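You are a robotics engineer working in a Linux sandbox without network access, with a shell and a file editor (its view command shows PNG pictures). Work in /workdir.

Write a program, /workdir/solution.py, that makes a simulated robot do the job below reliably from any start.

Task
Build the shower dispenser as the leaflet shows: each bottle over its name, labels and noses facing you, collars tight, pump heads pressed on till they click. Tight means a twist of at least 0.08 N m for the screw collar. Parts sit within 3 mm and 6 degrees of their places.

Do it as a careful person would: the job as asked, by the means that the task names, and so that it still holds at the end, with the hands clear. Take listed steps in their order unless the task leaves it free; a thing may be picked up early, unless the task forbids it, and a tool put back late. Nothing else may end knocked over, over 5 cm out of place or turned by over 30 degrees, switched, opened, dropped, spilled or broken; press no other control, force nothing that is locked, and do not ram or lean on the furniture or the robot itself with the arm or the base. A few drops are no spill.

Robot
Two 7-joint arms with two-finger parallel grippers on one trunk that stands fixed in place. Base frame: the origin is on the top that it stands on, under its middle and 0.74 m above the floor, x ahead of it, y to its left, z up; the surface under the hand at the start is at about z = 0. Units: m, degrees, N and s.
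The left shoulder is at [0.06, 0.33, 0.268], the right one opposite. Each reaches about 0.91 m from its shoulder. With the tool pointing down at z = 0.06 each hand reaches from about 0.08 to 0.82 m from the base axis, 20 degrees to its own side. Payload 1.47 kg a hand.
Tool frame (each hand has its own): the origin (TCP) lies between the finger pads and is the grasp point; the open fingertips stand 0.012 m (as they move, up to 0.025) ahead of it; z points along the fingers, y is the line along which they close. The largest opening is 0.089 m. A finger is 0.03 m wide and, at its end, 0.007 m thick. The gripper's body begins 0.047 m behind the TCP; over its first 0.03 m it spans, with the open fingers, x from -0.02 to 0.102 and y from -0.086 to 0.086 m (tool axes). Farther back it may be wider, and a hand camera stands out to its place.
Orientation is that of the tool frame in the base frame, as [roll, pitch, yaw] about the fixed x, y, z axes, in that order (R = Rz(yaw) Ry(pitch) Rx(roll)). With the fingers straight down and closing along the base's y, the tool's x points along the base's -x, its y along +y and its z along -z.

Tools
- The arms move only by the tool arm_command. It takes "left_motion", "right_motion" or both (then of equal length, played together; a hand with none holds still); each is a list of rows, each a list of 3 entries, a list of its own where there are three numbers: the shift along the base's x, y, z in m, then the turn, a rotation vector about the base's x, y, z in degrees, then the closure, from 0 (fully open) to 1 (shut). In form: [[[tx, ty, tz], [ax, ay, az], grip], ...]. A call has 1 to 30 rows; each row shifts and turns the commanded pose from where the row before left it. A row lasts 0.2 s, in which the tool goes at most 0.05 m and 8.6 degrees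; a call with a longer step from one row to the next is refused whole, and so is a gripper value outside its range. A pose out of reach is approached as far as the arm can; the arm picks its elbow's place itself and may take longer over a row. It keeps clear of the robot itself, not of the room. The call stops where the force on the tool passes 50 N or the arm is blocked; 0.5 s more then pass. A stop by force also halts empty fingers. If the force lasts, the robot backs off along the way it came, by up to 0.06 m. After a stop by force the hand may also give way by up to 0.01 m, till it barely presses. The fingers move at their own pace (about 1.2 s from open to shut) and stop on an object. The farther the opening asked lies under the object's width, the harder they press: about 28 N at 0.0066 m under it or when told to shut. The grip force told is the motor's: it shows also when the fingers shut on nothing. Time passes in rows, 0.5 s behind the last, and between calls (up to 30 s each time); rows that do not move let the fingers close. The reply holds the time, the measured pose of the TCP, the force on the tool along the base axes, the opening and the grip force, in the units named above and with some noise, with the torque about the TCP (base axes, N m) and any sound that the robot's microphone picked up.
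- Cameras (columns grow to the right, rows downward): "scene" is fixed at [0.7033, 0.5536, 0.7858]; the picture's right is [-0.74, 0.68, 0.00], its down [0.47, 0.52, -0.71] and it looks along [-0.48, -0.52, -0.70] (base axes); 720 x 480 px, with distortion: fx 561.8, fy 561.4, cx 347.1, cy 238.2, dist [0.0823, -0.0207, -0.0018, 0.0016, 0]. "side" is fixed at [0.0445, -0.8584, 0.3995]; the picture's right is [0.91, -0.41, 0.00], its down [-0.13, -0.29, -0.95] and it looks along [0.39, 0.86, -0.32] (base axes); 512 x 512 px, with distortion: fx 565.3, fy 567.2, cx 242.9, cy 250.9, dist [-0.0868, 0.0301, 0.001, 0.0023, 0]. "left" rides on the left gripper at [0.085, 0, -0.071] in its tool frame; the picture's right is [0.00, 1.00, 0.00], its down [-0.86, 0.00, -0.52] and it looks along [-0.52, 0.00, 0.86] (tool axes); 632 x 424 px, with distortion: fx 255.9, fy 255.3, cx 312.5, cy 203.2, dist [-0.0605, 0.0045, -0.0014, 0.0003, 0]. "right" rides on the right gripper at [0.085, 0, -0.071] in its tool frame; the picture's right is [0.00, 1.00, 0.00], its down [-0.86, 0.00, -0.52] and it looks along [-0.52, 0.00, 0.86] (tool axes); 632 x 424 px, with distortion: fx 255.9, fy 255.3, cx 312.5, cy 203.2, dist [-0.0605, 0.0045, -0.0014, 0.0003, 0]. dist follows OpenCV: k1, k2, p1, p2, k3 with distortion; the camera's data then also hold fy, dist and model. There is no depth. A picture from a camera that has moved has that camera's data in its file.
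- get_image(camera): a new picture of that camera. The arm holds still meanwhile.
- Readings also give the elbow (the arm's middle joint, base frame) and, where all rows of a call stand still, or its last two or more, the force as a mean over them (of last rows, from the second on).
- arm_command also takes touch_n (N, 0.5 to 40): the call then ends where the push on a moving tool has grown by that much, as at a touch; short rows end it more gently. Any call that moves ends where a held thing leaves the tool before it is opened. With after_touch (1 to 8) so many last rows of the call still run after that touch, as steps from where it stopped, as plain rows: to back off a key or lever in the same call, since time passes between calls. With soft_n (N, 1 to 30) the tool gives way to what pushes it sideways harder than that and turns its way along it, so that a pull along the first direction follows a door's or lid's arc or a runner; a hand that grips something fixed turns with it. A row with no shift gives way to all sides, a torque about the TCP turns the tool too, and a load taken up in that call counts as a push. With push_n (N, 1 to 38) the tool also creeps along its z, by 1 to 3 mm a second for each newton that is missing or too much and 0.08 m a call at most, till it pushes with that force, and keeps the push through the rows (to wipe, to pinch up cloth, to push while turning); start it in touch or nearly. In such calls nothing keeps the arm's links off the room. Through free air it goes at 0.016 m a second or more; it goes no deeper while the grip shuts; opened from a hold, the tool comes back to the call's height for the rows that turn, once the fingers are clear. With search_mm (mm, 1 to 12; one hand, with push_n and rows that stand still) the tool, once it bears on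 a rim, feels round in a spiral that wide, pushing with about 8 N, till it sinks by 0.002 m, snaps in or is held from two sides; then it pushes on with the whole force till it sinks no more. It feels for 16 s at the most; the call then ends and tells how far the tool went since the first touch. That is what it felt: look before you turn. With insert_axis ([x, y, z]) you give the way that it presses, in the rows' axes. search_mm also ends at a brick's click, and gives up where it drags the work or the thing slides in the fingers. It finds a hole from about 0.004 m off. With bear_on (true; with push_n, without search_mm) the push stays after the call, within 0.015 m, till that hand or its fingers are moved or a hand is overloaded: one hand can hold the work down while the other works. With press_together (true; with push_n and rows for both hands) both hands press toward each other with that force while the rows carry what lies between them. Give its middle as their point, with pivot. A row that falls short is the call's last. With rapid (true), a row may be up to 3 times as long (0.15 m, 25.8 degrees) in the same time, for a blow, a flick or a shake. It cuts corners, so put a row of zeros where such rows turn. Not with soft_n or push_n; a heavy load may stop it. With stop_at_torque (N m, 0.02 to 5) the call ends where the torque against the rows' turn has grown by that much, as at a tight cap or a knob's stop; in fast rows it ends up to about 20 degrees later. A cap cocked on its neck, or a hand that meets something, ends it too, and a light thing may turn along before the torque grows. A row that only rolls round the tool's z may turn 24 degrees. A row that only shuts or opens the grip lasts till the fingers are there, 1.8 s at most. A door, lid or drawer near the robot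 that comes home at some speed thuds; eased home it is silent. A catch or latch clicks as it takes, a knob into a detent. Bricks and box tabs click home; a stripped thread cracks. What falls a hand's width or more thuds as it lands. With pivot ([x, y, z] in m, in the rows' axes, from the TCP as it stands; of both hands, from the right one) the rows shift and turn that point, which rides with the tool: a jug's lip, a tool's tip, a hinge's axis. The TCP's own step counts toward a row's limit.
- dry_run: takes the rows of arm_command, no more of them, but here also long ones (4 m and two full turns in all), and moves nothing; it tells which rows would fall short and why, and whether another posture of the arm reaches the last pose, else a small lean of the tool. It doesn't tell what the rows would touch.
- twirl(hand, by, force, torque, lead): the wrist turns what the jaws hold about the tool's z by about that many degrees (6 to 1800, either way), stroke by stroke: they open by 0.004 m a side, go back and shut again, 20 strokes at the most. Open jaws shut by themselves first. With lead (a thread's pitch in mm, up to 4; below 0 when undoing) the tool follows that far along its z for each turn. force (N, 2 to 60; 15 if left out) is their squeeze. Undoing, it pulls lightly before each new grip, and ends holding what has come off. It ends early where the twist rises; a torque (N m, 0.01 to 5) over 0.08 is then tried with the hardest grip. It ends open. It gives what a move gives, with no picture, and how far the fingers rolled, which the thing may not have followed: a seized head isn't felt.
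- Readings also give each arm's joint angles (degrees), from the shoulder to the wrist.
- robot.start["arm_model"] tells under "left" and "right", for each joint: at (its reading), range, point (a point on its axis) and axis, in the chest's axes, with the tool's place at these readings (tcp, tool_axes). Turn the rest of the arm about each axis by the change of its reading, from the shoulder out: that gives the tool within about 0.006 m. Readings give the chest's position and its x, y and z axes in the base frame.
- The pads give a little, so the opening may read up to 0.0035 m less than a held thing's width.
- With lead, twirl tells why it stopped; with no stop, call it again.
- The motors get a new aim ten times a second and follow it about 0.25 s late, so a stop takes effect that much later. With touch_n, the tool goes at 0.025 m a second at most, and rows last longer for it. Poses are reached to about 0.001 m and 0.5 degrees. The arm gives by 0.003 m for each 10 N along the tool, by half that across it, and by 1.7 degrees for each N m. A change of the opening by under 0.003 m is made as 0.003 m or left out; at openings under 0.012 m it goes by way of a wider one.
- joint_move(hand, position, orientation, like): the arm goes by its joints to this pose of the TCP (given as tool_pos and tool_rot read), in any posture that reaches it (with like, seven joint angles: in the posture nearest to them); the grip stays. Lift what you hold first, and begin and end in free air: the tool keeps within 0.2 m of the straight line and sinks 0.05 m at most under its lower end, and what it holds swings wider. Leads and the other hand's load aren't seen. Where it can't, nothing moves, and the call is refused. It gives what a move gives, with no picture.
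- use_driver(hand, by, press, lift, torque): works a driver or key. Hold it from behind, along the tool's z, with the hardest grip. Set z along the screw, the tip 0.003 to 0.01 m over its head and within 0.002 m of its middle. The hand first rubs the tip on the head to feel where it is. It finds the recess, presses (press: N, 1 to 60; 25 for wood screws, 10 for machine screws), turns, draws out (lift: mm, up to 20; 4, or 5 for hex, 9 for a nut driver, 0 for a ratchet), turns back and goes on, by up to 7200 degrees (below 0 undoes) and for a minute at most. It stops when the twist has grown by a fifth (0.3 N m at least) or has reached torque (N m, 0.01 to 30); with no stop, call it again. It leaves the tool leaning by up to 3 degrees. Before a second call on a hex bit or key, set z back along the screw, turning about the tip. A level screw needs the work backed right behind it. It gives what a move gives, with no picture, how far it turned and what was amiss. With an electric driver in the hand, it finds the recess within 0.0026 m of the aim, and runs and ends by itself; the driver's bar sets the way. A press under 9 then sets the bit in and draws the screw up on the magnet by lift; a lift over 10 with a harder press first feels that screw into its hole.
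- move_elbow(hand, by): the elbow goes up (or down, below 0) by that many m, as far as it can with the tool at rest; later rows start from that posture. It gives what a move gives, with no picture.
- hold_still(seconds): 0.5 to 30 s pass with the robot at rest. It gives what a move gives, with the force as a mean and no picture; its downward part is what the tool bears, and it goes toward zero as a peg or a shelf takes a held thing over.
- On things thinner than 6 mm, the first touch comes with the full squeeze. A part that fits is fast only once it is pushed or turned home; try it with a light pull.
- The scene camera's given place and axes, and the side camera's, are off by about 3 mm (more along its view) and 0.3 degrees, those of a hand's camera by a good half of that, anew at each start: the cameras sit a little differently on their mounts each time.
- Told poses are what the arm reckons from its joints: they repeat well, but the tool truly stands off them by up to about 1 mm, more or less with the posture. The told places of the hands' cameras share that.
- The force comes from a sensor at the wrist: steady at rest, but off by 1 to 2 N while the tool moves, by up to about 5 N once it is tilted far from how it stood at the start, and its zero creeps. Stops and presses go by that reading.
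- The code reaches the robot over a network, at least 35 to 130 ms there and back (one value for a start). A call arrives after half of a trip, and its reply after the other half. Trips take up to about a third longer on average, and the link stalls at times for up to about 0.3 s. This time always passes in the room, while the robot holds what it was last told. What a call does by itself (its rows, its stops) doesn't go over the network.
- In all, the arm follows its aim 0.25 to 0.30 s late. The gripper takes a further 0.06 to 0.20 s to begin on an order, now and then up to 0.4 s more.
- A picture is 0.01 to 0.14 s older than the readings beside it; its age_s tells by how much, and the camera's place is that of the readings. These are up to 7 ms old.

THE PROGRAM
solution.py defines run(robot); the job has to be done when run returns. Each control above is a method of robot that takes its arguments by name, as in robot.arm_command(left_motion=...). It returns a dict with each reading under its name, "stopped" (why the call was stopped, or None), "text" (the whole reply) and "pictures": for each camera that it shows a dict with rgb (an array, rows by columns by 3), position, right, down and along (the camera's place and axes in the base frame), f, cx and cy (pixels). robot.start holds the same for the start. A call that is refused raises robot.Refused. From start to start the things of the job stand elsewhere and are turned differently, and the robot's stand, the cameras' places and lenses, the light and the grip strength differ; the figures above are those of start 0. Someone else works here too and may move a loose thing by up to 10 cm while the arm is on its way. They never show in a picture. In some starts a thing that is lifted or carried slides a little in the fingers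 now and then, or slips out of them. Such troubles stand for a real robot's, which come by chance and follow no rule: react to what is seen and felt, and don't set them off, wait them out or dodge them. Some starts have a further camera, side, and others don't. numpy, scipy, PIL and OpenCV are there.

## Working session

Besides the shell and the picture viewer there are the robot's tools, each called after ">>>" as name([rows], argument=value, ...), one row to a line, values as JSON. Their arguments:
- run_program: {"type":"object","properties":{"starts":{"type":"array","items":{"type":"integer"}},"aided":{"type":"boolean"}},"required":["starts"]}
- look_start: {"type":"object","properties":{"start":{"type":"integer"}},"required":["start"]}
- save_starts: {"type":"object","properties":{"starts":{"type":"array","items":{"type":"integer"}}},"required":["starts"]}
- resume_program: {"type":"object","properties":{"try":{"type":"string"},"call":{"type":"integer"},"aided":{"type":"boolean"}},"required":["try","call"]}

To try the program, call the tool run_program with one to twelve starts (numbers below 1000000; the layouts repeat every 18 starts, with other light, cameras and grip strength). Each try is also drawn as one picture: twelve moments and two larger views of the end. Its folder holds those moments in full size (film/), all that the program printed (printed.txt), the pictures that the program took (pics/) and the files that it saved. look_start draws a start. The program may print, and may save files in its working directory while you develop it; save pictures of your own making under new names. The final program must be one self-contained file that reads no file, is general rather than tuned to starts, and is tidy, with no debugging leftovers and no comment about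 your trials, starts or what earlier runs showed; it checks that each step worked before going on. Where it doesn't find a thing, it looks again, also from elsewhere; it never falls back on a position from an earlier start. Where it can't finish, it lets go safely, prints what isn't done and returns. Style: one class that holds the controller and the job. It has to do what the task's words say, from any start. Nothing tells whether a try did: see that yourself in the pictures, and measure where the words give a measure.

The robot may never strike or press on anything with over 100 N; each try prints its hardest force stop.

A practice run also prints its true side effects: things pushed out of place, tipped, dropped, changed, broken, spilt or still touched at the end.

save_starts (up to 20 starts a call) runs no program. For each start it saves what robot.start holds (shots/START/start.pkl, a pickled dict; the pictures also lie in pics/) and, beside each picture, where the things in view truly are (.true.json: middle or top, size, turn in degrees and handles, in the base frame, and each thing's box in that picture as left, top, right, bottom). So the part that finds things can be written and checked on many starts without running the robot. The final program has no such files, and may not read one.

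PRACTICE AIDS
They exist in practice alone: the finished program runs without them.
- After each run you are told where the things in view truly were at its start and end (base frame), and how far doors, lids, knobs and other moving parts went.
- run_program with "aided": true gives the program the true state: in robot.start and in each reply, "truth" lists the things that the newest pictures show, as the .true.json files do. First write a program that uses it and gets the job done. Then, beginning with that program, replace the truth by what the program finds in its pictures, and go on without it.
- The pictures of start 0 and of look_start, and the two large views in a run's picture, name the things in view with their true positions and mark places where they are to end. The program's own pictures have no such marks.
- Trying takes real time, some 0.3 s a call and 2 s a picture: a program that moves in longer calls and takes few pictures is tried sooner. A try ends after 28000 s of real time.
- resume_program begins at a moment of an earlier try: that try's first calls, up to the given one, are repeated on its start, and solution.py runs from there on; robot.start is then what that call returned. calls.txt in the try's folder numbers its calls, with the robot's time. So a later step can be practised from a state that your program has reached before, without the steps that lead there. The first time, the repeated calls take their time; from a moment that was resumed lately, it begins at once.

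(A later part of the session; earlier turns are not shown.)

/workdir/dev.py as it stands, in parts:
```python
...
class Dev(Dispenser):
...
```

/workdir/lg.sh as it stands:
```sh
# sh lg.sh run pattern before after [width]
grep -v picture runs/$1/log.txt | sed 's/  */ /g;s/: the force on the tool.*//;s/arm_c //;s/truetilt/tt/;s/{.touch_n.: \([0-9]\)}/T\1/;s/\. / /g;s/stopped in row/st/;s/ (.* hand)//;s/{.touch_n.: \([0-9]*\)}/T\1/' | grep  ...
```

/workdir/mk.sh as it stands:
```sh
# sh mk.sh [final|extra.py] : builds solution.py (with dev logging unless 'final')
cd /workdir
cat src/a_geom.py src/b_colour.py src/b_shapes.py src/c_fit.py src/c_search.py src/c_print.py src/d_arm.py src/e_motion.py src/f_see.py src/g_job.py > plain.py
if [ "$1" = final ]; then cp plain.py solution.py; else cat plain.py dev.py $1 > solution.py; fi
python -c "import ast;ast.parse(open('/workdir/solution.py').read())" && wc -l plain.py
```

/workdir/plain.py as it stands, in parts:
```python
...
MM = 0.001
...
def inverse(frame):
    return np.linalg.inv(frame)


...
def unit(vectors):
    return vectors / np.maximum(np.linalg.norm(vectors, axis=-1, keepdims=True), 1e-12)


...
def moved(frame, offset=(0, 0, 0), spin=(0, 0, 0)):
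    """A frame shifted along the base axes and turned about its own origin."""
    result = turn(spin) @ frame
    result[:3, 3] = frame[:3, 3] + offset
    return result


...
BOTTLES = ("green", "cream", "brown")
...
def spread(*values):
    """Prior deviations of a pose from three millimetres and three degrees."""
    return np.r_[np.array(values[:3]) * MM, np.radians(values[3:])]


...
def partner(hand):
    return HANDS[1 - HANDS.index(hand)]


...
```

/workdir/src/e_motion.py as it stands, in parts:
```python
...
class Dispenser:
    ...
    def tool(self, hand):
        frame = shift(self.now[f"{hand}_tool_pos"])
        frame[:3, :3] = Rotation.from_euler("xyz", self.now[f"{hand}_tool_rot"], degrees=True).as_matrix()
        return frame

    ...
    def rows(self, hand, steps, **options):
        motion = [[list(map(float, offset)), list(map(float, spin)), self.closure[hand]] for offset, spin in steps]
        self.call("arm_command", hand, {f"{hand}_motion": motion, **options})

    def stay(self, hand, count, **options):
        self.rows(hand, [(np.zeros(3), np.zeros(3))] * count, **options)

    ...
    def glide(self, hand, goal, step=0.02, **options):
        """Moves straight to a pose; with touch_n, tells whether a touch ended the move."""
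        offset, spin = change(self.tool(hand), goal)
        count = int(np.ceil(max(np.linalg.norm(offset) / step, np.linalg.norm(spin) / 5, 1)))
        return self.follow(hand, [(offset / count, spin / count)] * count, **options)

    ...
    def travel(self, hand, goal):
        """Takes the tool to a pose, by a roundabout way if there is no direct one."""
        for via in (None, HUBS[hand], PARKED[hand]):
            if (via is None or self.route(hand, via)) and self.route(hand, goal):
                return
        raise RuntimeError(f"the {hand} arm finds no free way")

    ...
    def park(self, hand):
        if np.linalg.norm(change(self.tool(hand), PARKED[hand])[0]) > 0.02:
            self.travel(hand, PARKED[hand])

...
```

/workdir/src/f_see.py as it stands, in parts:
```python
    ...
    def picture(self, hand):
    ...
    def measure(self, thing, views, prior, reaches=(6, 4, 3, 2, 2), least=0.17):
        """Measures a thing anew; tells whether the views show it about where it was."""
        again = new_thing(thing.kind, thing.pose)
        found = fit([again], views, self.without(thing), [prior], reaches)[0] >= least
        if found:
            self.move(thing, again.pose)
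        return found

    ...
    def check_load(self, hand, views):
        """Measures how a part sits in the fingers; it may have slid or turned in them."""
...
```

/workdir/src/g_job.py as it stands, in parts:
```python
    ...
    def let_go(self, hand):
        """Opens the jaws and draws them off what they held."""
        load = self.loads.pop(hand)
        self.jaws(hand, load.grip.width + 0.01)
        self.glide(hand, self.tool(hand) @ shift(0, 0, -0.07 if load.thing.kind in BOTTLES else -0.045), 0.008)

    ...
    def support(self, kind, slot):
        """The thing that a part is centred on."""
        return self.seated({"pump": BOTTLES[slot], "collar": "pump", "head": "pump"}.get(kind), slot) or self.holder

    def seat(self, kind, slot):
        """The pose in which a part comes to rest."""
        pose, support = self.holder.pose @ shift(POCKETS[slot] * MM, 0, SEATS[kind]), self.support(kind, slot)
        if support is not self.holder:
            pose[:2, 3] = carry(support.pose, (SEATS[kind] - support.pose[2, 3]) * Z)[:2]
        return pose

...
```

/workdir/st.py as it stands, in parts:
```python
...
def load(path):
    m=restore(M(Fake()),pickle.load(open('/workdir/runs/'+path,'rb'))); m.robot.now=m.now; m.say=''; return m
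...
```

```bash
cd /workdir && cat src/a_geom.py src/d_arm.py && ls
```

```text
"""Builds the shower dispenser: holder, bottles, locking bar, pumps, collars and pump heads.

Every thing is modelled as a few convex solids. The same solids give the outlines that are fitted to
the hand cameras' pictures and the clearances by which grasps and paths are chosen.
"""
import functools
import itertools
from types import SimpleNamespace as Record

import cv2
import numpy as np
from scipy import ndimage
from scipy.spatial import ConvexHull
from scipy.spatial.transform import Rotation

MM = 0.001
HANDS = ("left", "right")
X, Y, Z = np.eye(3)


def shift(*offset):
    """Transform that moves by a vector."""
    frame = np.eye(4)
    frame[:3, 3] = np.ravel(offset)
    return frame


def turn(axis, degrees=1.0):
    """Transform that turns about an axis through the origin."""
    frame = np.eye(4)
    frame[:3, :3] = cv2.Rodrigues(np.asarray(axis, float) * np.radians(degrees))[0]
    return frame


def inverse(frame):
    return np.linalg.inv(frame)


def carry(frame, points):
    """Points, given in a frame, in the axes that the frame is given in."""
    return np.asarray(points) @ frame[:3, :3].T + frame[:3, 3]


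def unit(vectors):
    return vectors / np.maximum(np.linalg.norm(vectors, axis=-1, keepdims=True), 1e-12)


def angle(a, b):
    return np.degrees(np.arccos(np.clip(unit(a) @ unit(b), -1, 1)))


def wrap(degrees):
    return (degrees + 180) % 360 - 180


def heading(vector):
    return np.degrees(np.arctan2(vector[1], vector[0]))


def change(start, end):
    """Shift (m) and rotation vector (degrees) from one frame to another."""
    spin = Rotation.from_matrix(end[:3, :3] @ start[:3, :3].T).as_rotvec(degrees=True)
    return end[:3, 3] - start[:3, 3], spin


def moved(frame, offset=(0, 0, 0), spin=(0, 0, 0)):
    """A frame shifted along the base axes and turned about its own origin."""
    result = turn(spin) @ frame
    result[:3, 3] = frame[:3, 3] + offset
    return result


def upright(frame):
    """The frame with its z axis set plumb."""
    plumb = moved(frame, spin=unit(np.cross(frame[:3, 2], Z)) * angle(frame[:3, 2], Z))
    return shift(frame[:3, 3]) @ turn(Z, heading(plumb[:3, 0]))


def down(yaw, pitch=0.0):
    """Tool axes with the fingers down, the camera looking toward the yaw, tipped forward by the pitch."""
    return turn(Z, yaw) @ turn(Y, 180 - pitch)


def along(origin, direction):
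    """A frame at a point with its z axis in a direction."""
    return shift(origin) @ turn(unit(np.cross(Z, direction) + 1e-9 * X), angle(Z, direction))


def ring(z, a, b=None, corner=0.0, x=0.0, y=0.0):
    """Level circle of radius a, or rectangle of half sides a and b, from millimetres."""
    if b is None:
        b = corner = a
    step = 15 if a == corner else 30
    cos, sin = (f(np.radians(np.arange(step / 2, 360, step))) for f in (np.cos, np.sin))
    across, along = [np.sign(w) * (half - corner) + 1.005 * corner * w for w, half in ((cos, a), (sin, b))]
    return np.unique(np.c_[across + x, along + y, np.full(len(cos), z)], axis=0) * MM


def hoop(y, z, radius, tilt):
    """Circle about a point in the plane x = 0, tipped about x by some degrees."""
    return carry(shift(0, y * MM, z * MM) @ turn(X, tilt), ring(0, radius))


def solid(colour, *rings):
    """Convex hull of some rings."""
    corners = np.vstack(rings)
    hull = ConvexHull(corners)
    middle = (corners.min(0) + corners.max(0)) / 2
    return Record(colour=colour, corners=corners, middle=middle, faces=corners[hull.simplices], area=hull.area,
                  planes=np.unique(hull.equations.round(7), axis=0),
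                  radius=np.linalg.norm(corners - middle, axis=1).max())


def strew(piece, count):
    """Points spread over a solid's faces, most of them near its edges."""
    chance = np.random.default_rng(0)
    faces = piece.faces
    area = np.linalg.norm(np.cross(faces[:, 1] - faces[:, 0], faces[:, 2] - faces[:, 0]), axis=1)
    picked = faces[np.searchsorted(np.cumsum(area), (np.arange(count) + 0.5) / count * area.sum())]
    return np.einsum("nk,nkj->nj", chance.dirichlet((0.3, 0.3, 0.3), count), picked)


def prism(colour, z0, z1, *section, **place):
    return solid(colour, ring(z0, *section, **place), ring(z1, *section, **place))


def mouth(rim, facing=Z):
    """Rim of a dark opening, seen from the side that it faces."""
    return Record(colour="hole", corners=rim, middle=rim.mean(0), facing=facing)


def shape(solids, mouths=(), symmetry=1):
    corners = np.vstack([s.corners for s in solids])
    middle = (corners.min(0) + corners.max(0)) / 2
    skin = np.vstack([corners] + [strew(s, int(np.clip(s.area / 0.008 ** 2, 10, 300))) for s in solids])
    return Record(solids=solids, mouths=list(mouths), symmetry=symmetry, corners=corners, skin=skin,
                  middle=middle, radius=np.linalg.norm(corners - middle, axis=1).max())


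def partner(hand):
    return HANDS[1 - HANDS.index(hand)]


def arm_model(start, hand):
    model = start["arm_model"][hand]
    chest, tool = shift(start["chest position"]), shift(model["tcp"])
    chest[:3, :3], tool[:3, :3] = np.transpose(start["chest axes"]), np.transpose(model["tool_axes"])
    return Record(at=np.array(model["at"]), limits=np.array(model["range"]), points=carry(chest, model["point"]),
                  axes=unit(model["axis"] @ chest[:3, :3].T), tool=chest @ tool)


def forward(arm, joints):
    """The tool's pose and each joint's point and axis at some joint angles."""
    frame, points, axes = np.eye(4), [], []
    for point, axis, by in zip(arm.points, arm.axes, joints - arm.at):
        points.append(carry(frame, point))
        axes.append(frame[:3, :3] @ axis)
        step = turn(axis, by)
        step[:3, 3] = point - step[:3, :3] @ point
        frame = frame @ step
    return frame @ arm.tool, np.array(points), np.array(axes)


def forearm(points, axes):
    return new_thing("limb", along(points[5], axes[4] * (axes[4] @ (points[3] - points[5]))))


def posture(arm, goal, near=None):
    """Joint angles for a tool pose, near the given ones or else with the elbow up; None if there are none."""
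    if near is None:
        joints = np.array([heading(goal[:3, 3] - arm.points[0]) * arm.axes[0, 2], -10, 0, 125, 0, 60, 0.0])
        frame, _, axes = forward(arm, joints)
        joints[6] = heading([frame[:3, 0] @ goal[:3, 0], np.cross(frame[:3, 0], goal[:3, 0]) @ axes[6]])
    else:
        joints = near.copy()
    ease = np.array([1, 1, 0.15, 1, 1, 1, 1])
    for _ in range(50):
        frame, points, axes = forward(arm, joints)
        offset, spin = change(frame, goal)
        error = np.r_[offset, 0.3 * np.radians(spin)]
        if np.linalg.norm(error) < 5e-4:
            joints = wrap(joints) if near is None else joints
            spare = np.minimum(joints - arm.limits[:, 0], arm.limits[:, 1] - joints)
            return joints if (spare > (8, 5, 5, 2, 8, 5, 8)).all() and joints[3] > 25 else None
        slopes = np.vstack([np.cross(axes, frame[:3, 3] - points).T, 0.3 * axes.T]) * ease
        step = np.degrees(ease * (slopes.T @ np.linalg.solve(slopes @ slopes.T + 2e-4 * np.eye(6), error)))
        joints = joints + step * min(1, 30 / np.abs(step).max())
    return None


def grips(final, cost, width, contacts, bites, closings, tilts=(0,), asides=(0,)):
    """Ways to grip a part across its axis, from millimetres and degrees; the first of each kind are the best.

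    The bite is how far the fingertips reach past the place of contact. A final grip is one that the part
    can be fitted with.
    """
    ways = []
    for place, bite, closing, tilt, aside in itertools.product(contacts, bites, closings, tilts, asides):
        contact = shift(np.array(place) * MM) @ down(closing - 90, tilt)
        ways.append(Record(final=final, rest=None, width=width * MM, contact=contact,
                           frame=contact @ shift(aside * MM, 0, bite * MM - fingertip(width * MM)),
                           cost=cost + (place != contacts[0]) + (bites[0] - bite) / 6 + abs(aside) / 20))
    return ways


ROUND, SQUARE, LEANS = range(0, 360, 15), range(0, 360, 90), range(-30, 31, 10)
STEEP, FROM_BELOW = (-55, -42, 42, 55), (*range(70, 140, 15), 160, 180, -160, *range(-70, -140, -15))
BAR_PLACES = [(x, 0, 4) for x in (0, -66, 66)]
GRIPS = {
    **dict.fromkeys(BOTTLES, grips(True, 0, 46, [(0, 0, 100)], (23,), (90, 270), (0, 12, -12))
                    + grips(False, 0, 46, [(0, 0, 100)], (23,), (0, 180))
                    + grips(False, 1, 46, [(0, 0, z) for z in (70, 85, 55)], (9, 3, -6), SQUARE, (30, -30, *STEEP))
                    + grips(False, 4, 46, [(0, 0, 82)], (12, -2), SQUARE, (70, -70, 80, -80, 90, -90))),
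    "bar": grips(True, 0, 40, BAR_PLACES, (9, 6.5, 4.5, 2.3, 1.3, 0.3), (90, 270), LEANS[1:-1])
    + grips(True, 1, 40, BAR_PLACES, (0,), (90, 270), (30, -30, 38, -38)),
    "pump": grips(True, 0, 14, [(0, 0, 9)], (4.5,), ROUND) + grips(False, 0, 15, [(0, 0, -16)], (4, 1), ROUND, FROM_BELOW, (0, 4, -4)),
    "collar": grips(True, 0, 32, [(0, 0, 15)], (12, 9, 6, 3), ROUND, LEANS) + grips(False, 0, 32, [(0, 0, 18)], (5, 2), ROUND, STEEP)
    + grips(False, 0, 32, [(0, 0, 5)], (5, 2), ROUND, FROM_BELOW, (0, 9, -9)),
    "head": grips(True, 0, 24, [(0, 0, 17)], (13, 9, 6, 3.5), (0, 180), LEANS)
    + grips(True, 0.5, 24, [(0, 0, 17)], (8, 3.5), (20, -20, 160, 200), LEANS)
    + grips(False, 0, 24, [(0, 0, 17)], (4, 1), (0, 20, 40, -20, -40, 180, 160, 140, 200, 220), (*LEANS, *STEEP), (0, 8, -8))
    + grips(False, 1, 55, [(0, -15.5, 17)], (4, 1), (90, 270), (*LEANS, *STEEP))
    + grips(False, 0, 16, [(0, 0, 5)], (4.5, 2), ROUND, FROM_BELOW, (0, 6, -6, 10, -10)),
}
ACROSS = (90, -90, 75, -75, 105, -105, 60, -60, 120, -120)
LYING_BOTTLE = (grips(False, 6, 46, [(0, 0, z) for z in (55, 35, 75, 18, 90)], (9, -4, -12), SQUARE, ACROSS)
                + grips(False, 12, 21.6, [(0, 0, 122)], (8, 3), range(0, 360, 30), ACROSS[:4]))


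def pinches(part):
    """Rough grips on a part, whichever way it lies: good enough to lay it down elsewhere."""
    rest = moved(part.pose, -part.pose[:3, 3])
    rest[2, 3] = -carry(rest, part.shape.corners)[:, 2].min()
    if part.kind not in ("collar", "head"):
        return [Record(**{**vars(grip), "rest": rest}) for grip in LYING_BOTTLE if part.kind in BOTTLES]
    ways = []
    for yaw, pitch, roll in itertools.product(range(0, 360, 20), (0, 15, -15, 30, -30), (0, 15, -15, 28, -28)):
        axes = shift(part.shape.middle * Z) @ inverse(moved(rest, -rest[:3, 3])) @ down(yaw, pitch) @ turn(X, roll)
        local = carry(inverse(axes), part.shape.skin)
        span = local[abs(local[:, 0]) < 0.017, 1]
        width, contact = np.ptp(span), axes @ shift(0, (span.min() + span.max()) / 2, 0)
        ways += [Record(final=False, rest=rest, width=width, contact=contact, cost=width / 0.003 - bite / 0.003,
                        frame=contact @ shift(0, 0, bite - fingertip(width)))
                 for bite, widest in ((0.005, 0.036), (0.002, 0.036), (-0.002, 0.0238)) if width < widest]
    return ways


def floor_room(things, points):
    """How far points lie from the footprints of some things."""
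    cell, corner = 0.004, np.array([-0.1, -0.6])
    taken = np.zeros((225, 300), np.uint8)
    taken[0, 0] = 1
    for thing in things:
        for piece in thing.shape.solids:
            footprint = ((carry(thing.pose, piece.corners)[:, :2] - corner) / cell).round().astype(np.int32)
            cv2.fillConvexPoly(taken, cv2.convexHull(footprint[:, ::-1].copy()), 1)
    room = cell * (ndimage.distance_transform_edt(1 - taken) - ndimage.distance_transform_edt(taken))
    return ndimage.map_coordinates(room, np.moveaxis((points - corner) / cell, -1, 0), order=1, cval=-1)


def slide_path(holder, obstacles):
    """Poses by which the holder slides, with the most room, till it stands well with its names to the robot."""
    steps, yaws = np.arange(-12, 13) * 0.015, FACING + np.arange(0, 360, 10)
    places = holder.pose[:2, 3] + np.stack(np.meshgrid(steps, steps, indexing="ij"), -1)
    spots = np.stack(np.meshgrid(np.linspace(-0.125, 0.125, 15), np.linspace(-0.045, 0.045, 5), 0), -1).reshape(-1, 3)
    covered = np.array([places[:, :, None] + carry(turn(Z, yaw), spots)[:, :2] for yaw in yaws])
    least = floor_room(obstacles, covered).min(-1)
    beyond = np.maximum(abs(places - (0.36, 0)) - (0.05, 0.08), 0).sum(-1)
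    price = 1 + (np.maximum(0.025 - least, 0) / 0.006) ** 2 + 100 * np.maximum(beyond - 0.08, 0)
    price[:, (0, -1)] = price[:, :, (0, -1)] = np.inf
    ending = np.full(price.shape, np.inf)
    ending[0] = 300 * beyond + 150 * np.maximum(0.05 - least[0], 0)
    for kinds, wanted in ((("collar", "head"), 0.11), (BOTTLES + ("leaflet",), 0.07)):
        room = floor_room([thing for thing in obstacles if thing.kind in kinds], covered[0]).min(-1)
        ending[0] += (np.maximum(wanted - room, 0) / 0.012) ** 2
    moves = [sign * axis for axis in np.eye(3, dtype=int) for sign in (1, -1)]
    total = ending
    for _ in range(80):
        total = np.minimum.reduce([total] + [np.roll(total + price, -move, (0, 1, 2)) for move in moves])
    path = [np.array([round((heading(holder.pose[:3, 0]) - FACING) / 10) % 36, 12, 12])]
    while total[tuple(path[-1])] < ending[tuple(path[-1])]:
        path.append(min(((path[-1] + move) % price.shape for move in moves),
                        key=lambda node: total[tuple(node)] + price[tuple(node)]))
    return [shift(*places[i, j], 0) @ turn(Z, yaws[k]) for k, i, j in path]


base.py
cl.py
core.py
cr.py
d2.sh
det.py
dev.py
ds.py
ed.py
geo.py
hm.py
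hv.py
kin.py
lab.py
lg.sh
m.sh
mk.sh
mock.py
pics
plain.py
pr.sh
px.py
res.py
retrain.sh
runs
shots
sl.py
solution.py
src
st.py
start0
su.sh
t1.py
t1b.py
t2.py
t3.py
t4.py
tr.py
train.py
tt.py
v
vw.py
```

```bash
cd /workdir && python -c "
import pickle,glob
f=sorted(glob.glob('runs/012_start13/views/*.pkl'),key=lambda s:int(s.split('/')[-1][:-4]))[-3]
d=pickle.load(open(f,'rb'))
for o in d['truth']:
    if o['name'] in('pump head','dip-tube pump','screw collar'): print(o)
" | cut -c1-330; cat runs/012_start13/calls.txt | tail -3 | cut -c1-200; ls runs/012_start13 | head -30 | tr '\n' ' '; sh lg.sh 012_start17 "push_home" 9 4 170 1
```

```text
{'name': 'dip-tube pump', 'centre': [0.336, 0.185, 0.107], 'size': [0.022, 0.022, 0.152], 'yaw': 18.0, 'tilt': 0, 'foot_top_z': [0.031, 0.183]}
{'name': 'dip-tube pump', 'centre': [0.338, 0.119, 0.107], 'size': [0.022, 0.022, 0.152], 'yaw': 27.0, 'tilt': 0, 'foot_top_z': [0.031, 0.183]}
{'name': 'dip-tube pump', 'centre': [0.338, 0.053, 0.107], 'size': [0.022, 0.022, 0.152], 'yaw': 46.0, 'tilt': 0, 'foot_top_z': [0.031, 0.183]}
{'name': 'screw collar', 'centre': [0.338, 0.052, 0.143], 'size': [0.032, 0.032, 0.023], 'yaw': 8.0, 'tilt': 0, 'foot_top_z': [0.132, 0.154]}
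{'name': 'pump head', 'centre': [0.32, 0.185, 0.184], 'size': [0.024, 0.055, 0.022], 'yaw': -88.0, 'tilt': 0, 'foot_top_z': [0.173, 0.195]}
{'name': 'screw collar', 'centre': [0.337, 0.185, 0.143], 'size': [0.032, 0.032, 0.023], 'yaw': 15.0, 'tilt': 0, 'foot_top_z': [0.132, 0.154]}
{'name': 'pump head', 'centre': [0.322, 0.051, 0.187], 'size': [0.024, 0.055, 0.022], 'yaw': -88.0, 'tilt': 9, 'foot_top_z': [0.174, 0.2]}
{'name': 'screw collar', 'centre': [0.337, 0.119, 0.143], 'size': [0.032, 0.032, 0.023], 'yaw': 143.0, 'tilt': 0, 'foot_top_z': [0.132, 0.154]}
{'name': 'pump head', 'centre': [0.322, 0.119, 0.183], 'size': [0.024, 0.055, 0.022], 'yaw': -89.0, 'tilt': 1, 'foot_top_z': [0.172, 0.195]}
633 1565.9 s get_image
634 1567.9 s arm_command
635 1571.6 s joint_move
calls.txt film film.png log.txt pics printed.txt solution.py state_aim_nose.pkl state_calibrate.pkl state_do_step.pkl state_fail486.pkl state_fail596.pkl state_find_things.pkl state_hand_over.pkl state_insert.pkl state_make_room.pkl state_press.pkl state_slide_holder.pkl state_study.pkl state_survey.pkl state_take.pkl state_tighten.pkl views  462 1201 < check_load q0.91 d [-0.1 0.2 -0.2] [-0.2 -0.7 -0.3] head [321.4 70.2 222.4] y-89.8 t0.7 q0.65 ERR [ 0.4 0.2 -0.6] dy0.2 tt 0
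 462 1201 < measure d [-1.1 0.3 -0 ] [-0 -0 0.] q0.40 pump [336.2 70.1 106.4] y-45.4 t0.0 q0.54 ERR [ 0.2 0.1 -0.6] dy0.0 tt 0
 463 1202  r p [337.2 70 246.5] F [-0.2 0.4 -0.2] o 23.5 
 464 1204  r T5 p [335.7 69.2 230.2] F [-0.2 0.2 0.1] o 23.5 
 465 1204 < check_load q0.91 d [-0.1 0.1 -0.2] [-0.2 -0.5 -0.2] head [320.1 69.5 206.4] y-90.4 t1.0 q0.65 ERR [ 0.1 0.5 -0.6] dy0.6 tt 0
 465 1204 < measure d [-0.3 0.1 -0 ] [ 0 -0 -0.] q0.36 pump [336 70.2 106.4] y-45.4 t0.0 q0.54 ERR [-0 0.2 -0.6] dy0.0 tt 0
 466 1205  r p [337.3 69.7 230.6] F [-0.6 0.4 0.1] o 23.5 
 467 1208  r T5 p [336.3 70.7 215.6] F [-0.7 0.1 0.6] o 23.5 st 11
 468 1212  r T18 p [337.5 71.5 215.5] F [-0.7 0.2 0.9] o 23.5 st 14
 468 1212 < push_home cpu0 False
 469 1213  r p [337.2 70.3 215.4] F [-0.4 0.3 0.1] o 34.4 heard: thud
 470 1215  r p [337.7 70.4 259.9] F [-0.4 0.6 -0.4] o 34.4 
 470 1215 > press head [320.6 70.3 192 ] y-90.4 t0.0 q0.65
 470 1215 > aim_nose head [320.6 70.3 192 ] y-90.4 t0.0 q0.65
```

```bash
cd /workdir && cat > x1.py <<'EOF'

STEPS = [BOTTLES] * 3 + [("bar",), ("pump",), ("collar",), ("head",)]
_insert = Dev.insert
def xinsert(s, hand):
    load = s.loads[hand]; part = load.thing
    if part.kind != 'head': return _insert(s, hand)
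    slot = 0; spin = np.eye(4); support = s.support('head', 0); L = open('exp.txt', 'w')
    def aim(h): return moved(s.seat('head', 0), h * Z) @ inverse(load.offset)
    s.park(partner(hand)); s.travel(hand, aim(0.031))
    for h in (0.016, 0.016, 0.008):
        v = [s.picture(hand)]; s.check_load(hand, v); s.measure(support, v, spread(1, 1, 0.1, 0.05, 0.05, 0.3)); s.glide(hand, aim(h), 0.005)
    print('hand', hand, 'tool', s.tool(hand)[:3, 3] * 1e3, s.tool(hand)[:3, :3].T.ravel() * 10, file=L)
    def F(): return np.array(s.now[hand + '_force'])
    def rel(): return (s.tool(hand)[:3, 3] - aim(0)[:3, 3]) * 1e3
    def step(d): s.rows(hand, [(np.array(d) * MM, np.zeros(3))] + [(np.zeros(3), np.zeros(3))] * 2)
    def note(tag): print(tag, 'rel', rel(), 'F', F() - F0, 'T', (np.array(s.now[hand + '_ft_torque']) - T0) * 100, s.now['text'].partition('heard:')[2][:12].strip(), file=L, flush=True)
    res = []
    for off in ((0, 0), (1, 0), (0, 1), (-1, 0), (0, -1), (2, 0), (0, 2), (-2, 0), (0, -2), (0, 0)):
        s.glide(hand, moved(aim(0.005), (off[0] * MM, off[1] * MM, 0)), 0.004); s.stay(hand, 3)
        F0, T0 = F(), np.array(s.now[hand + '_ft_torque']); note(f'start {off}')
        for k in range(14):
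            step((0, 0, -1)); note('  d')
            if F()[2] - F0[2] > 6 or s.clicks > 0 and 'snap' in s.now['text']: break
        res.append((rel()[2], off))
        if 'snap' in s.now['text']: break
        s.rows(hand, [(np.array((0, 0, 1.)) * MM, np.zeros(3))] * (k + 1)); note('  up')
    else:
        off = min(res)[1]
        v = [s.picture(hand)]; s.check_load(hand, v)
        s.glide(hand, moved(aim(0.005), (off[0] * MM, off[1] * MM, 0)), 0.004); s.stay(hand, 3)
        F0, T0 = F(), np.array(s.now[hand + '_ft_torque']); note(f'PRESS {off}')
        out = unit((s.tool(hand)[:3, 3] - s.arms[hand].points[0]) * (1, 1, 0))
        for k in range(26):
            step(-1.5 * Z - 0.6 * out * (F()[2] - F0[2] > 2)); note('  p')
            if F()[2] - F0[2] > 36 or 'snap' in s.now['text'] or rel()[2] < -14: break
        s.stay(hand, 3); note('  hold')
    s.picture(hand); print([(o['centre'], o['tilt'], o['foot_top_z']) for o in s.robot.truth if o['name'] == 'pump head' and o['centre'][2] > .15], file=L, flush=True)
    s.let_go(hand); s.picture(hand)
    raise SystemExit
Dev.insert = xinsert
_run = run
def run(robot):
    try: _run(robot)
    except SystemExit: pass
EOF
sh mk.sh x1.py
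```

```text
1747 plain.py
```

>>> run_program(starts=[1,3,7], aided=true)

```text
start 1: the program ran to its end; ended at 833 s after 418 calls; force stops 0; side effects: none; picture: runs/013_start1/film.png
truly, at the start (base frame, m): slate holder middle [0.281, 0.089, 0.068], turned -86.0 degrees; square green bottle middle [0.384, 0.456, 0.068], turned 43.0 degrees; square cream bottle middle [0.3, 0.475, 0.076], turned -90.0 degrees; square brown bottle middle [0.316, 0.294, 0.076], turned 107.0 degrees; locking bar middle [0.215, 0.39, 0.02], turned -90.0 degrees; dip-tube pump middle [0.34, -0.125, 0.088], turned -90.0 degrees; dip-tube pump middle [0.34, -0.18, 0.088], turned -90.0 degrees; dip-tube pump middle [0.34, -0.235, 0.088], turned -90.0 degrees; screw collar middle [0.262, -0.076, 0.016], turned 171.0 degrees; pump head middle [0.202, -0.125, 0.019], turned -90.0 degrees; screw collar middle [0.27, -0.18, 0.019], turned -90.0 degrees; pump head middle [0.191, -0.06, 0.01], turned 173.0 degrees; screw collar middle [0.278, -0.267, 0.019], turned 14.0 degrees; pump head middle [0.182, -0.244, 0.019], turned 142.0 degrees; dispenser leaflet middle [0.504, 0.066, 0.133], turned -87.0 degrees; pump board middle [0.27, -0.18, 0.065], turned -90.0 degrees
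truly, at the end (base frame, m): slate holder middle [0.305, 0.104, 0.068], turned -90.0 degrees; square green bottle middle [0.304, 0.17, 0.082], turned -90.0 degrees; square cream bottle middle [0.305, 0.104, 0.082], turned -91.0 degrees; square brown bottle middle [0.304, 0.038, 0.082], turned -90.0 degrees; locking bar middle [0.305, 0.104, 0.125], turned -90.0 degrees; dip-tube pump middle [0.304, 0.169, 0.107], turned 90.0 degrees; dip-tube pump middle [0.34, -0.18, 0.088], turned -90.0 degrees; dip-tube pump middle [0.34, -0.235, 0.088], turned -90.0 degrees; screw collar middle [0.304, 0.17, 0.143], turned 80.0 degrees; pump head middle [0.202, -0.125, 0.019], turned -90.0 degrees; screw collar middle [0.27, -0.18, 0.019], turned -90.0 degrees; pump head middle [0.288, 0.169, 0.184], turned -90.0 degrees; screw collar middle [0.278, -0.267, 0.019], turned 14.0 degrees; pump head middle [0.182, -0.244, 0.019], turned 142.0 degrees; dispenser leaflet middle [0.504, 0.066, 0.133], turned -87.0 degrees; bottle board middle [0.26, 0.39, 0.008], turned -90.0 degrees

start 3: the program ran to its end; ended at 859 s after 423 calls; force stops 0; side effects: none; picture: runs/013_start3/film.png
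truly, at the start (base frame, m): slate holder middle [0.253, 0.003, 0.068], turned -85.0 degrees; square green bottle middle [0.291, 0.3, 0.076], turned -23.0 degrees; square cream bottle middle [0.286, 0.379, 0.076], turned 149.0 degrees; square brown bottle middle [0.393, 0.349, 0.068], turned 125.0 degrees; locking bar middle [0.215, 0.29, 0.02], turned -90.0 degrees; dip-tube pump middle [0.34, -0.225, 0.088], turned -90.0 degrees; dip-tube pump middle [0.34, -0.28, 0.088], turned -90.0 degrees; dip-tube pump middle [0.34, -0.335, 0.088], turned -90.0 degrees; screw collar middle [0.266, -0.179, 0.017], turned -151.0 degrees; pump head middle [0.202, -0.225, 0.019], turned -90.0 degrees; screw collar middle [0.27, -0.28, 0.019], turned -90.0 degrees; pump head middle [0.202, -0.28, 0.019], turned -90.0 degrees; screw collar middle [0.281, -0.334, 0.019], turned 57.0 degrees; pump head middle [0.177, -0.362, 0.019], turned -99.0 degrees; dispenser leaflet middle [0.506, -0.012, 0.133], turned -93.0 degrees; yellow t-shirt middle [0.506, -0.441, 0.031], its own corners (two of the hem, then the upper outer ends) [[0.474, -0.453, 0.009], [0.5, -0.46, 0.001], [0.564, -0.528, 0.001], [0.479, -0.342, 0.002]], the middle of its top edge [0.55, -0.425, 0.002], 22% lying open
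truly, at the end (base frame, m): slate holder middle [0.287, 0.02, 0.068], turned -90.0 degrees; square green bottle middle [0.287, 0.086, 0.082], turned -90.0 degrees; square cream bottle middle [0.288, 0.021, 0.082], turned -90.0 degrees; square brown bottle middle [0.287, -0.046, 0.082], turned -91.0 degrees; locking bar middle [0.287, 0.02, 0.125], turned -90.0 degrees; dip-tube pump middle [0.287, 0.085, 0.107], turned 163.0 degrees; dip-tube pump middle [0.342, -0.28, 0.088], turned -91.0 degrees; dip-tube pump middle [0.341, -0.335, 0.088], turned -91.0 degrees; screw collar middle [0.269, -0.177, 0.017], turned -149.0 degrees; pump head middle [0.271, 0.086, 0.184], turned -94.0 degrees; screw collar middle [0.287, 0.086, 0.143], turned -20.0 degrees; pump head middle [0.204, -0.278, 0.019], turned -91.0 degrees; screw collar middle [0.282, -0.333, 0.019], turned 57.0 degrees; pump head middle [0.178, -0.36, 0.019], turned -100.0 degrees; dispenser leaflet middle [0.506, -0.012, 0.133], turned -93.0 degrees; bottle board middle [0.26, 0.29, 0.008], turned -90.0 degrees
Trouble: the right arm finds no free way.

start 7: the program ran to its end; ended at 1531 s after 695 calls; force stops 0; side effects: none; picture: runs/013_start7/film.png
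truly, at the start (base frame, m): slate holder middle [0.305, 0.047, 0.068], turned 100.0 degrees; square green bottle middle [0.327, 0.233, 0.076], turned 102.0 degrees; square cream bottle middle [0.3, 0.425, 0.076], turned -90.0 degrees; square brown bottle middle [0.395, 0.311, 0.068], turned -64.0 degrees; locking bar middle [0.215, 0.34, 0.02], turned -90.0 degrees; dip-tube pump middle [0.34, -0.175, 0.088], turned -90.0 degrees; dip-tube pump middle [0.34, -0.23, 0.088], turned -90.0 degrees; dip-tube pump middle [0.34, -0.285, 0.088], turned -90.0 degrees; screw collar middle [0.27, -0.175, 0.019], turned -90.0 degrees; pump head middle [0.195, -0.158, 0.019], turned -79.0 degrees; screw collar middle [0.27, -0.23, 0.019], turned -90.0 degrees; pump head middle [0.202, -0.23, 0.019], turned -90.0 degrees; screw collar middle [0.291, -0.301, 0.019], turned -30.0 degrees; pump head middle [0.202, -0.285, 0.019], turned -90.0 degrees; pump board middle [0.27, -0.23, 0.065], turned -90.0 degrees; dispenser leaflet middle [0.512, 0.006, 0.133], turned -90.0 degrees
truly, at the end (base frame, m): slate holder middle [0.411, 0.031, 0.068], turned -90.0 degrees; square green bottle middle [0.411, 0.097, 0.082], turned -90.0 degrees; square cream bottle middle [0.412, 0.031, 0.082], turned -90.0 degrees; square brown bottle middle [0.412, -0.035, 0.082], turned -90.0 degrees; locking bar middle [0.411, 0.03, 0.125], turned 90.0 degrees; dip-tube pump middle [0.411, 0.096, 0.107], turned -19.0 degrees; dip-tube pump middle [0.332, -0.227, 0.088], turned -93.0 degrees; dip-tube pump middle [0.329, -0.282, 0.088], turned -93.0 degrees; screw collar middle [0.411, 0.097, 0.143], turned -90.0 degrees; pump head middle [0.395, 0.094, 0.184], turned -83.0 degrees; screw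 collar middle [0.319, -0.48, 0.011], turned -23.0 degrees; pump head middle [0.195, -0.219, 0.019], turned -93.0 degrees; screw collar middle [0.279, -0.295, 0.019], turned -33.0 degrees; pump head middle [0.192, -0.274, 0.019], turned -93.0 degrees; dispenser leaflet middle [0.581, 0.037, 0.133], turned -90.0 degrees; bottle board middle [0.26, 0.34, 0.008], turned -90.0 degrees
Trouble: the green slipped out of the left hand.
Trouble: no camera gets a close view of the collar.
Trouble: no camera gets a close view of the collar.
Trouble: the bar slipped out of the left hand.
```

```bash
cd /workdir && sed 's/  */ /g;s/rel //' runs/013_start1/exp.txt | head -24; for r in 1 3 7; do echo == $r; grep -B1 '  up' runs/013_start$r/exp.txt | grep ' d ' | sed 's/  */ /g;s/rel //'; done
```

```text
hand right tool [308.7 171.1 219.8] [-9.2 -3.5 1.9 -3.5 9.4 -0. -1.7 -0.7 -9.8]
start (0, 0) [-0.7 -0.1 5.6] F [0. 0. 0.] T [0. 0. 0.] 
 d [-0.7 -0.2 4.2] F [-0.1 0.1 -0.3] T [-1. 0. 1.] 
 d [-0.5 -0.1 3.3] F [0.3 0. 0.1] T [0. 5. 1.] 
 d [-0.8 -0.2 2.4] F [0. 0.3 0.3] T [-4. -1. 2.] 
 d [-0.6 -0. 1.5] F [0.4 0. 0.7] T [3. 6. 0.] 
 d [-0.5 -0. 1.2] F [0.1 0.2 2.3] T [-2. 1. 1.] 
 d [-0.2 0.5 0.8] F [ 0.6 -0.1 3.7] T [0. 1. 1.] 
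 d [-0.2 0.8 0.7] F [ 0.6 -0.2 4.2] T [-3. 4. 1.] 
 d [-0.3 0.6 0.5] F [0.7 0.3 5.2] T [-5. -1. 1.] 
 d [-0.3 0.8 -0.4] F [0.8 0.4 5.2] T [-5. 5. 1.] 
 d [-0. 1.1 -0.7] F [-0.1 0.3 6.6] T [-8. 2. 2.] 
 up [-0.1 -0. 5.2] F [0.6 0.4 0.2] T [-3. 8. 0.] 
start (1, 0) [ 1. -0.1 4.9] F [0. 0. 0.] T [0. 0. 0.] 
 d [1. 0.1 4. ] F [0.1 0.1 0.2] T [0. 0. 0.] 
 d [0.9 0.1 2.7] F [-0.3 0. 0.4] T [ 1. -5. 0.] 
 d [1. 0.1 1.7] F [-0.1 0. 0. ] T [ 1. -2. 0.] 
 d [1.1 0.2 1.2] F [0. 0.2 1.7] T [ 0. -1. 1.] 
 d [1.1 0.1 1.2] F [-0.2 0.1 2.5] T [-1. -1. 1.] 
 d [1.2 0.4 1.1] F [-0.2 -0.3 4.2] T [-1. 4. 0.] 
 d [0.9 0.1 0.9] F [0. 0.2 5. ] T [-2. 5. 0.] 
 d [1. 0.5 0.7] F [-0.4 -0.5 5.7] T [-2. 5. 0.] 
 d [0.8 0.7 0.5] F [-0.3 -0.3 6.7] T [-3. 3. 1.] 
 up [ 0.6 -0. 5.5] F [-0.2 -0.1 -0.4] T [ 2. -2. 0.] 
== 1
 d [-0. 1.1 -0.7] F [-0.1 0.3 6.6] T [-8. 2. 2.] 
 d [0.8 0.7 0.5] F [-0.3 -0.3 6.7] T [-3. 3. 1.] 
 d [0.3 1.5 1. ] F [-0.2 -0.2 6.7] T [-8. 4. 0.] 
 d [-0.4 0.6 -0.3] F [0.3 0. 6.2] T [-5. 6. 1.] 
 d [ 0.2 -0.9 0.6] F [0.5 0.2 6.1] T [-1. 13. -1.] 
 d [1.7 1.2 1.2] F [-0.1 -1. 7.2] T [-2. 9. 0.] 
 d [0.7 2.6 1. ] F [-0.6 -1.4 7.4] T [-4. 2. 0.] 
 d [-0.9 0.5 -0.4] F [ 0.3 -0.4 6.5] T [ 6. 2. -2.] 
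 d [ 0.2 -0.8 0.6] F [0.1 0.1 6.9] T [2. 2. 1.] 
 d [ 0.1 0.4 -0.1] F [-0.5 -0.3 6.1] T [-2. -1. 1.] 
== 3
 d [0.7 0.9 0.8] F [-0.7 -1. 7.5] T [3. 5. 0.] 
 d [1.4 0.6 1.2] F [-0.6 -0.3 6.9] T [0. 8. 0.] 
 d [0.5 1.9 1.3] F [-0.7 -1.2 7.1] T [-5. 1. 0.] 
 d [-0.4 0.7 0.3] F [ 0. -1. 7.2] T [-2. -1. 0.] 
 d [ 1.4 -0.6 1.3] F [-0.3 -0.2 7.2] T [ 6. 10. 0.] 
 d [2.2 0.6 1.5] F [-0.8 -0.6 7.3] T [0. 8. 2.] 
 d [0.5 2.2 1.6] F [-0.2 -0.6 7.1] T [-6. 6. 1.] 
 d [-0.9 0.7 0.8] F [-0.5 -0.7 6.9] T [ 3. -3. 0.] 
 d [ 0.5 -1.1 2.4] F [-0.4 -0.6 7.3] T [4. 3. 0.] 
 d [0.5 0.8 0.5] F [-0.3 0. 7. ] T [0. 4. 1.] 
== 7
 d [ 0.2 -0.1 -1.1] F [-0.1 -0.2 6.3] T [-1. -1. 0.] 
 d [1.4 0.5 0.1] F [-0.3 0. 6.4] T [-3. 7. 0.] 
 d [0.3 0.9 0.1] F [-0.1 -0.3 6.5] T [-5. 2. 1.] 
 d [-0.3 0.7 -0.6] F [-0.3 -0.7 6.7] T [-2. 3. -1.] 
 d [ 0.1 -0.2 -0.8] F [0.2 0. 6.4] T [-3. 3. 1.] 
 d [2.6 0.9 1. ] F [-0.8 -1. 6.8] T [-2. 7. 1.] 
 d [0.4 2.3 0.3] F [-0.1 -0.4 6.6] T [-7. 5. 1.] 
 d [-1.4 0.6 -0.7] F [ 0.3 -0.7 6.4] T [ 5. 1. -1.] 
 d [ 0.7 -0.9 -0.1] F [-0.6 0.1 6.5] T [3. 2. 0.] 
 d [ 0.2 1.1 -0.7] F [-0.6 -0.8 7. ] T [-2. 3. 1.] 
```

```bash
cd /workdir && for r in 1 3 7; do head -1 runs/013_start$r/exp.txt | cut -c1-40; sed -n '/PRESS/,$p' runs/013_start$r/exp.txt | sed 's/  */ /g;s/rel //;s/ T \[[^]]*\]//' | awk 'NR==1 || NR>4' | paste - - | cut -c1-150; done
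```

```text
hand right tool [308.7 171.1 219.8] [-9.
PRESS (0, 0) [0.2 0.4 4.9] F [0. 0. 0.] 	 p [0.6 0.8 0.5] F [ 0.1 -0.4 3.2] 
 p [0.2 0.4 0.4] F [ 0.2 -0.2 4.6] 	 p [-0.2 0.2 0. ] F [ 0.3 -0.3 6.4] 
 p [-0.3 0. -1.1] F [ 0.1 -0.3 7.1] 	 p [-0.8 -0.5 -2.2] F [0.6 0.2 7.4] 
 p [-0.7 -0.8 -2.3] F [0.3 0.6 8.6] 	 p [-0.9 -0.5 -2.7] F [ 0.5 0.3 10.6] 
 p [-0.8 -0.9 -3. ] F [ 0.6 0.8 12.1] 	 p [-0.8 -1.2 -3.3] F [ 0.6 1.3 13.4] 
 p [-1. -1.7 -3.5] F [ 0.7 1.6 14.9] 	 p [-1.1 -1.6 -3.7] F [ 0.7 1. 16.6] 
 p [-0.9 -1.5 -4.2] F [ 0.9 0.8 19.4] 	 p [-1.1 -1.8 -4.5] F [ 0.7 1. 20.4] 
 p [-1.5 -2.7 -8.5] F [ 0.5 1.8 16.2] snap	 hold [-1.5 -2.8 -8.5] F [ 0.6 1.4 16. ] 
[([0.288, 0.168, 0.184], 1, [0.172, 0.195])]	
hand right tool [291.7  84.8 219.5] [-9.
PRESS (-1, 0) [-0.7 0.3 5.1] F [0. 0. 0.] 	 p [-0.4 0.2 1.3] F [ 0.1 -0.2 3.6] 
 p [-0.8 0. 1.1] F [0.7 0. 5.2] 	 p [-0.7 -0.2 0.8] F [1. 0.2 6.5] 
 p [-0.7 -0.4 0.7] F [0.9 0.4 9.5] 	 p [-0.6 -0.3 0.6] F [ 0.6 0.1 11.2] 
 p [-1. -1.4 -1.7] F [0.9 0.7 9.4] 	 p [-0.8 -1.4 -2. ] F [ 0.8 0.6 12. ] 
 p [-1.2 -1.3 -2.2] F [ 1.2 0.3 13.4] 	 p [-1.5 -1.4 -2.4] F [ 1.1 0.5 14.7] 
 p [-1.3 -1.6 -2.6] F [ 0.5 0.7 16.1] 	 p [-1.2 -1.4 -3.1] F [ 0.5 0.1 18.7] 
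 p [-1.4 -1.7 -3.4] F [ 1. 0.6 20. ] 	 p [-1.5 -1.7 -3.6] F [ 0.8 0.4 21.5] 
 p [-1.7 -2.1 -3.9] F [ 0.7 0.9 23. ] 	 p [-1.9 -2.9 -8.3] F [ 1. 1.8 19.9] snap
 hold [-1.9 -3. -8.3] F [ 0.9 1.6 19.9] 	[([0.27, 0.084, 0.184], 1, [0.172, 0.195])]
hand right tool [413.6  97.5 224. ] [  9
PRESS (0, 0) [ 0.4 -0.6 5.5] F [0. 0. 0.] 	 p [ 0.7 -0.6 0.3] F [-0.1 0.3 2.1] 
 p [ 0.2 -0.6 -0. ] F [0.3 0.4 3.6] 	 p [ 0.3 -0.4 -0.1] F [0.1 0.2 6.2] 
 p [-0.2 -0.5 -0.3] F [0.4 0.4 6.9] 	 p [-0.1 -0.8 -0.3] F [0.1 0.7 8.2] 
 p [-0.4 -0.9 -0.8] F [ 0.1 0.7 10.7] 	 p [-0.5 -1. -0.8] F [ 0.2 0.9 12.1] 
 p [-0.6 -1. -0.9] F [ 0.1 0.7 13.4] 	 p [-0.9 -1.2 -1. ] F [ 0.4 0.8 15.9] 
 p [-1.1 -1.2 -1.1] F [ 0.3 0.5 17.5] 	 p [-1.4 -1.9 -4.3] F [ 0.6 1.8 15.3] 
 p [-1.3 -1.6 -4.4] F [ 0.5 1. 17.1] 	 p [-1.4 -2. -4.4] F [ 0.4 1.6 18.2] 
 p [-1.9 -2.8 -4.4] F [ 0.8 1.9 20.5] 	 p [-2.1 -3. -4.5] F [ 0.9 1.9 21.8] 
 p [-2. -3. -4.7] F [ 0.5 1.5 24.2] 	 p [-2.3 -3.4 -5. ] F [ 0.9 1.8 25.3] 
 p [-2.4 -3.4 -5.2] F [ 0.8 1.6 26.5] 	 p [-2.7 -3.5 -5.4] F [ 1.1 2. 27.4] 
 p [-2.7 -3.1 -5.7] F [ 0.8 1.5 29.9] 	 p [ -3.6 -4.3 -11.1] F [ 1.6 3.5 24.6] snap
 hold [ -3.6 -4.3 -11.1] F [ 1.5 3.4 24.6] 	[([0.394, 0.094, 0.183], 1, [0.172, 0.195])]
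```

```bash
cd /workdir && for r in 3 7; do grep check_load runs/013_start$r/log.txt | tail -4 | sed 's/  */ /g' | cut -c1-140; done; python - <<'EOF'
import pickle,glob,numpy as np
from scipy.spatial.transform import Rotation as R
for r in (1,3,7):
    fs=sorted(glob.glob(f'/workdir/runs/013_start{r}/views/*.pkl'),key=lambda s:int(s.split('/')[-1][:-4]))[-3:]
    ds=[pickle.load(open(f,'rb')) for f in fs]
    for d in ds:
        print(r, R.from_matrix(d['tool'][:3,:3]@ds[0]['tool'][:3,:3].T).as_rotvec(degrees=True).round(1), [(o['yaw'],o['tilt']) for o in d['truth'] if o['name']=='pump head' and o['centre'][2]>.15], [(o['yaw']) for o in d['truth'] if o['name'] in('dip-tube pump','screw collar') and o['centre'][2]>.1])
EOF
```

```text
 283 685 < check_load q0.88 d [-0.2 0.2 -0.3] [-0.2 -0.3 0.6] head [272.8 86. 222. ] y-90.9 t0.4 q0.66 ERR [-0.2 -0. -1. ] dy0.1 truetilt 0
 285 688 < check_load q0.82 d [0.2 0.2 0. ] [-0.2 0.1 0.1] head [271.5 87.4 207.2] y-90.5 t0.4 q0.66 ERR [ 0.5 0.4 -0.8] dy-0.5 truetilt 0
 287 689 < check_load q0.85 d [ 0.1 -0.2 -0.1] [ 0.1 -0.1 -0.2] head [272.5 85.7 207.5] y-90.3 t0.3 q0.66 ERR [ 0.5 -0.3 -0.5] dy-0.3 trueti
 398 830 < check_load q0.82 d [-0.4 -0. -0.2] [-0.2 -0.5 1. ] head [272.7 86.5 195.9] y-91.3 t0.4 q0.66 ERR [-0.3 0.5 -1.1] dy-0.3 truetilt 
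 537 1338 < check_load q0.63 d [ 0.7 -0.2 0.1] [0.2 0.7 6.6] head [397.3 98.4 221.7] y-96.8 t0.9 q0.68 ERR [ 0.3 -0.6 -1.3] dy0.2 truetilt 2
 539 1339 < check_load q0.60 d [ 0.2 -0.3 0. ] [ 0.3 0.2 -0.5] head [397. 96.2 206.9] y-89.7 t0.1 q0.68 ERR [ 1. -0.8 -2.1] dy0.3 truetilt 2
 541 1340 < check_load q0.61 d [-0.1 0. -0.1] [ 0.1 -0. -0.2] head [396.9 98. 207.2] y-90.0 t0.2 q0.68 ERR [-0.1 0. -1.8] dy1.0 truetilt 2
 664 1495 < check_load q0.61 d [-0.2 0.3 -0.1] [-0.2 -0.2 -0.8] head [397.2 97.5 195.8] y-89.2 t0.5 q0.68 ERR [ 0.2 -0.5 -2.2] dy0.8 truetil
1 [0. 0. 0.] [(-90.0, 1)] [90.0, 80.0]
1 [ 1.1 -0.4 -0.5] [(-90.0, 1)] [90.0, 80.0]
1 [ 0.4 -0.1 -1. ] [(-90.0, 0)] [90.0, 80.0]
3 [0. 0. 0.] [(-91.0, 0)] [166.0, -20.0]
3 [ 1.7 -0.3  0.9] [(-91.0, 1)] [166.0, -21.0]
3 [0.5 0.  0.9] [(-94.0, 1)] [163.0, -20.0]
7 [0. 0. 0.] [(-90.0, 1)] [-27.0, -90.0]
7 [ 2.  -0.8 -0.9] [(-91.0, 1)] [-27.0, -90.0]
7 [ 0.5  0.  -0.9] [(-83.0, 0)] [-19.0, -90.0]
```

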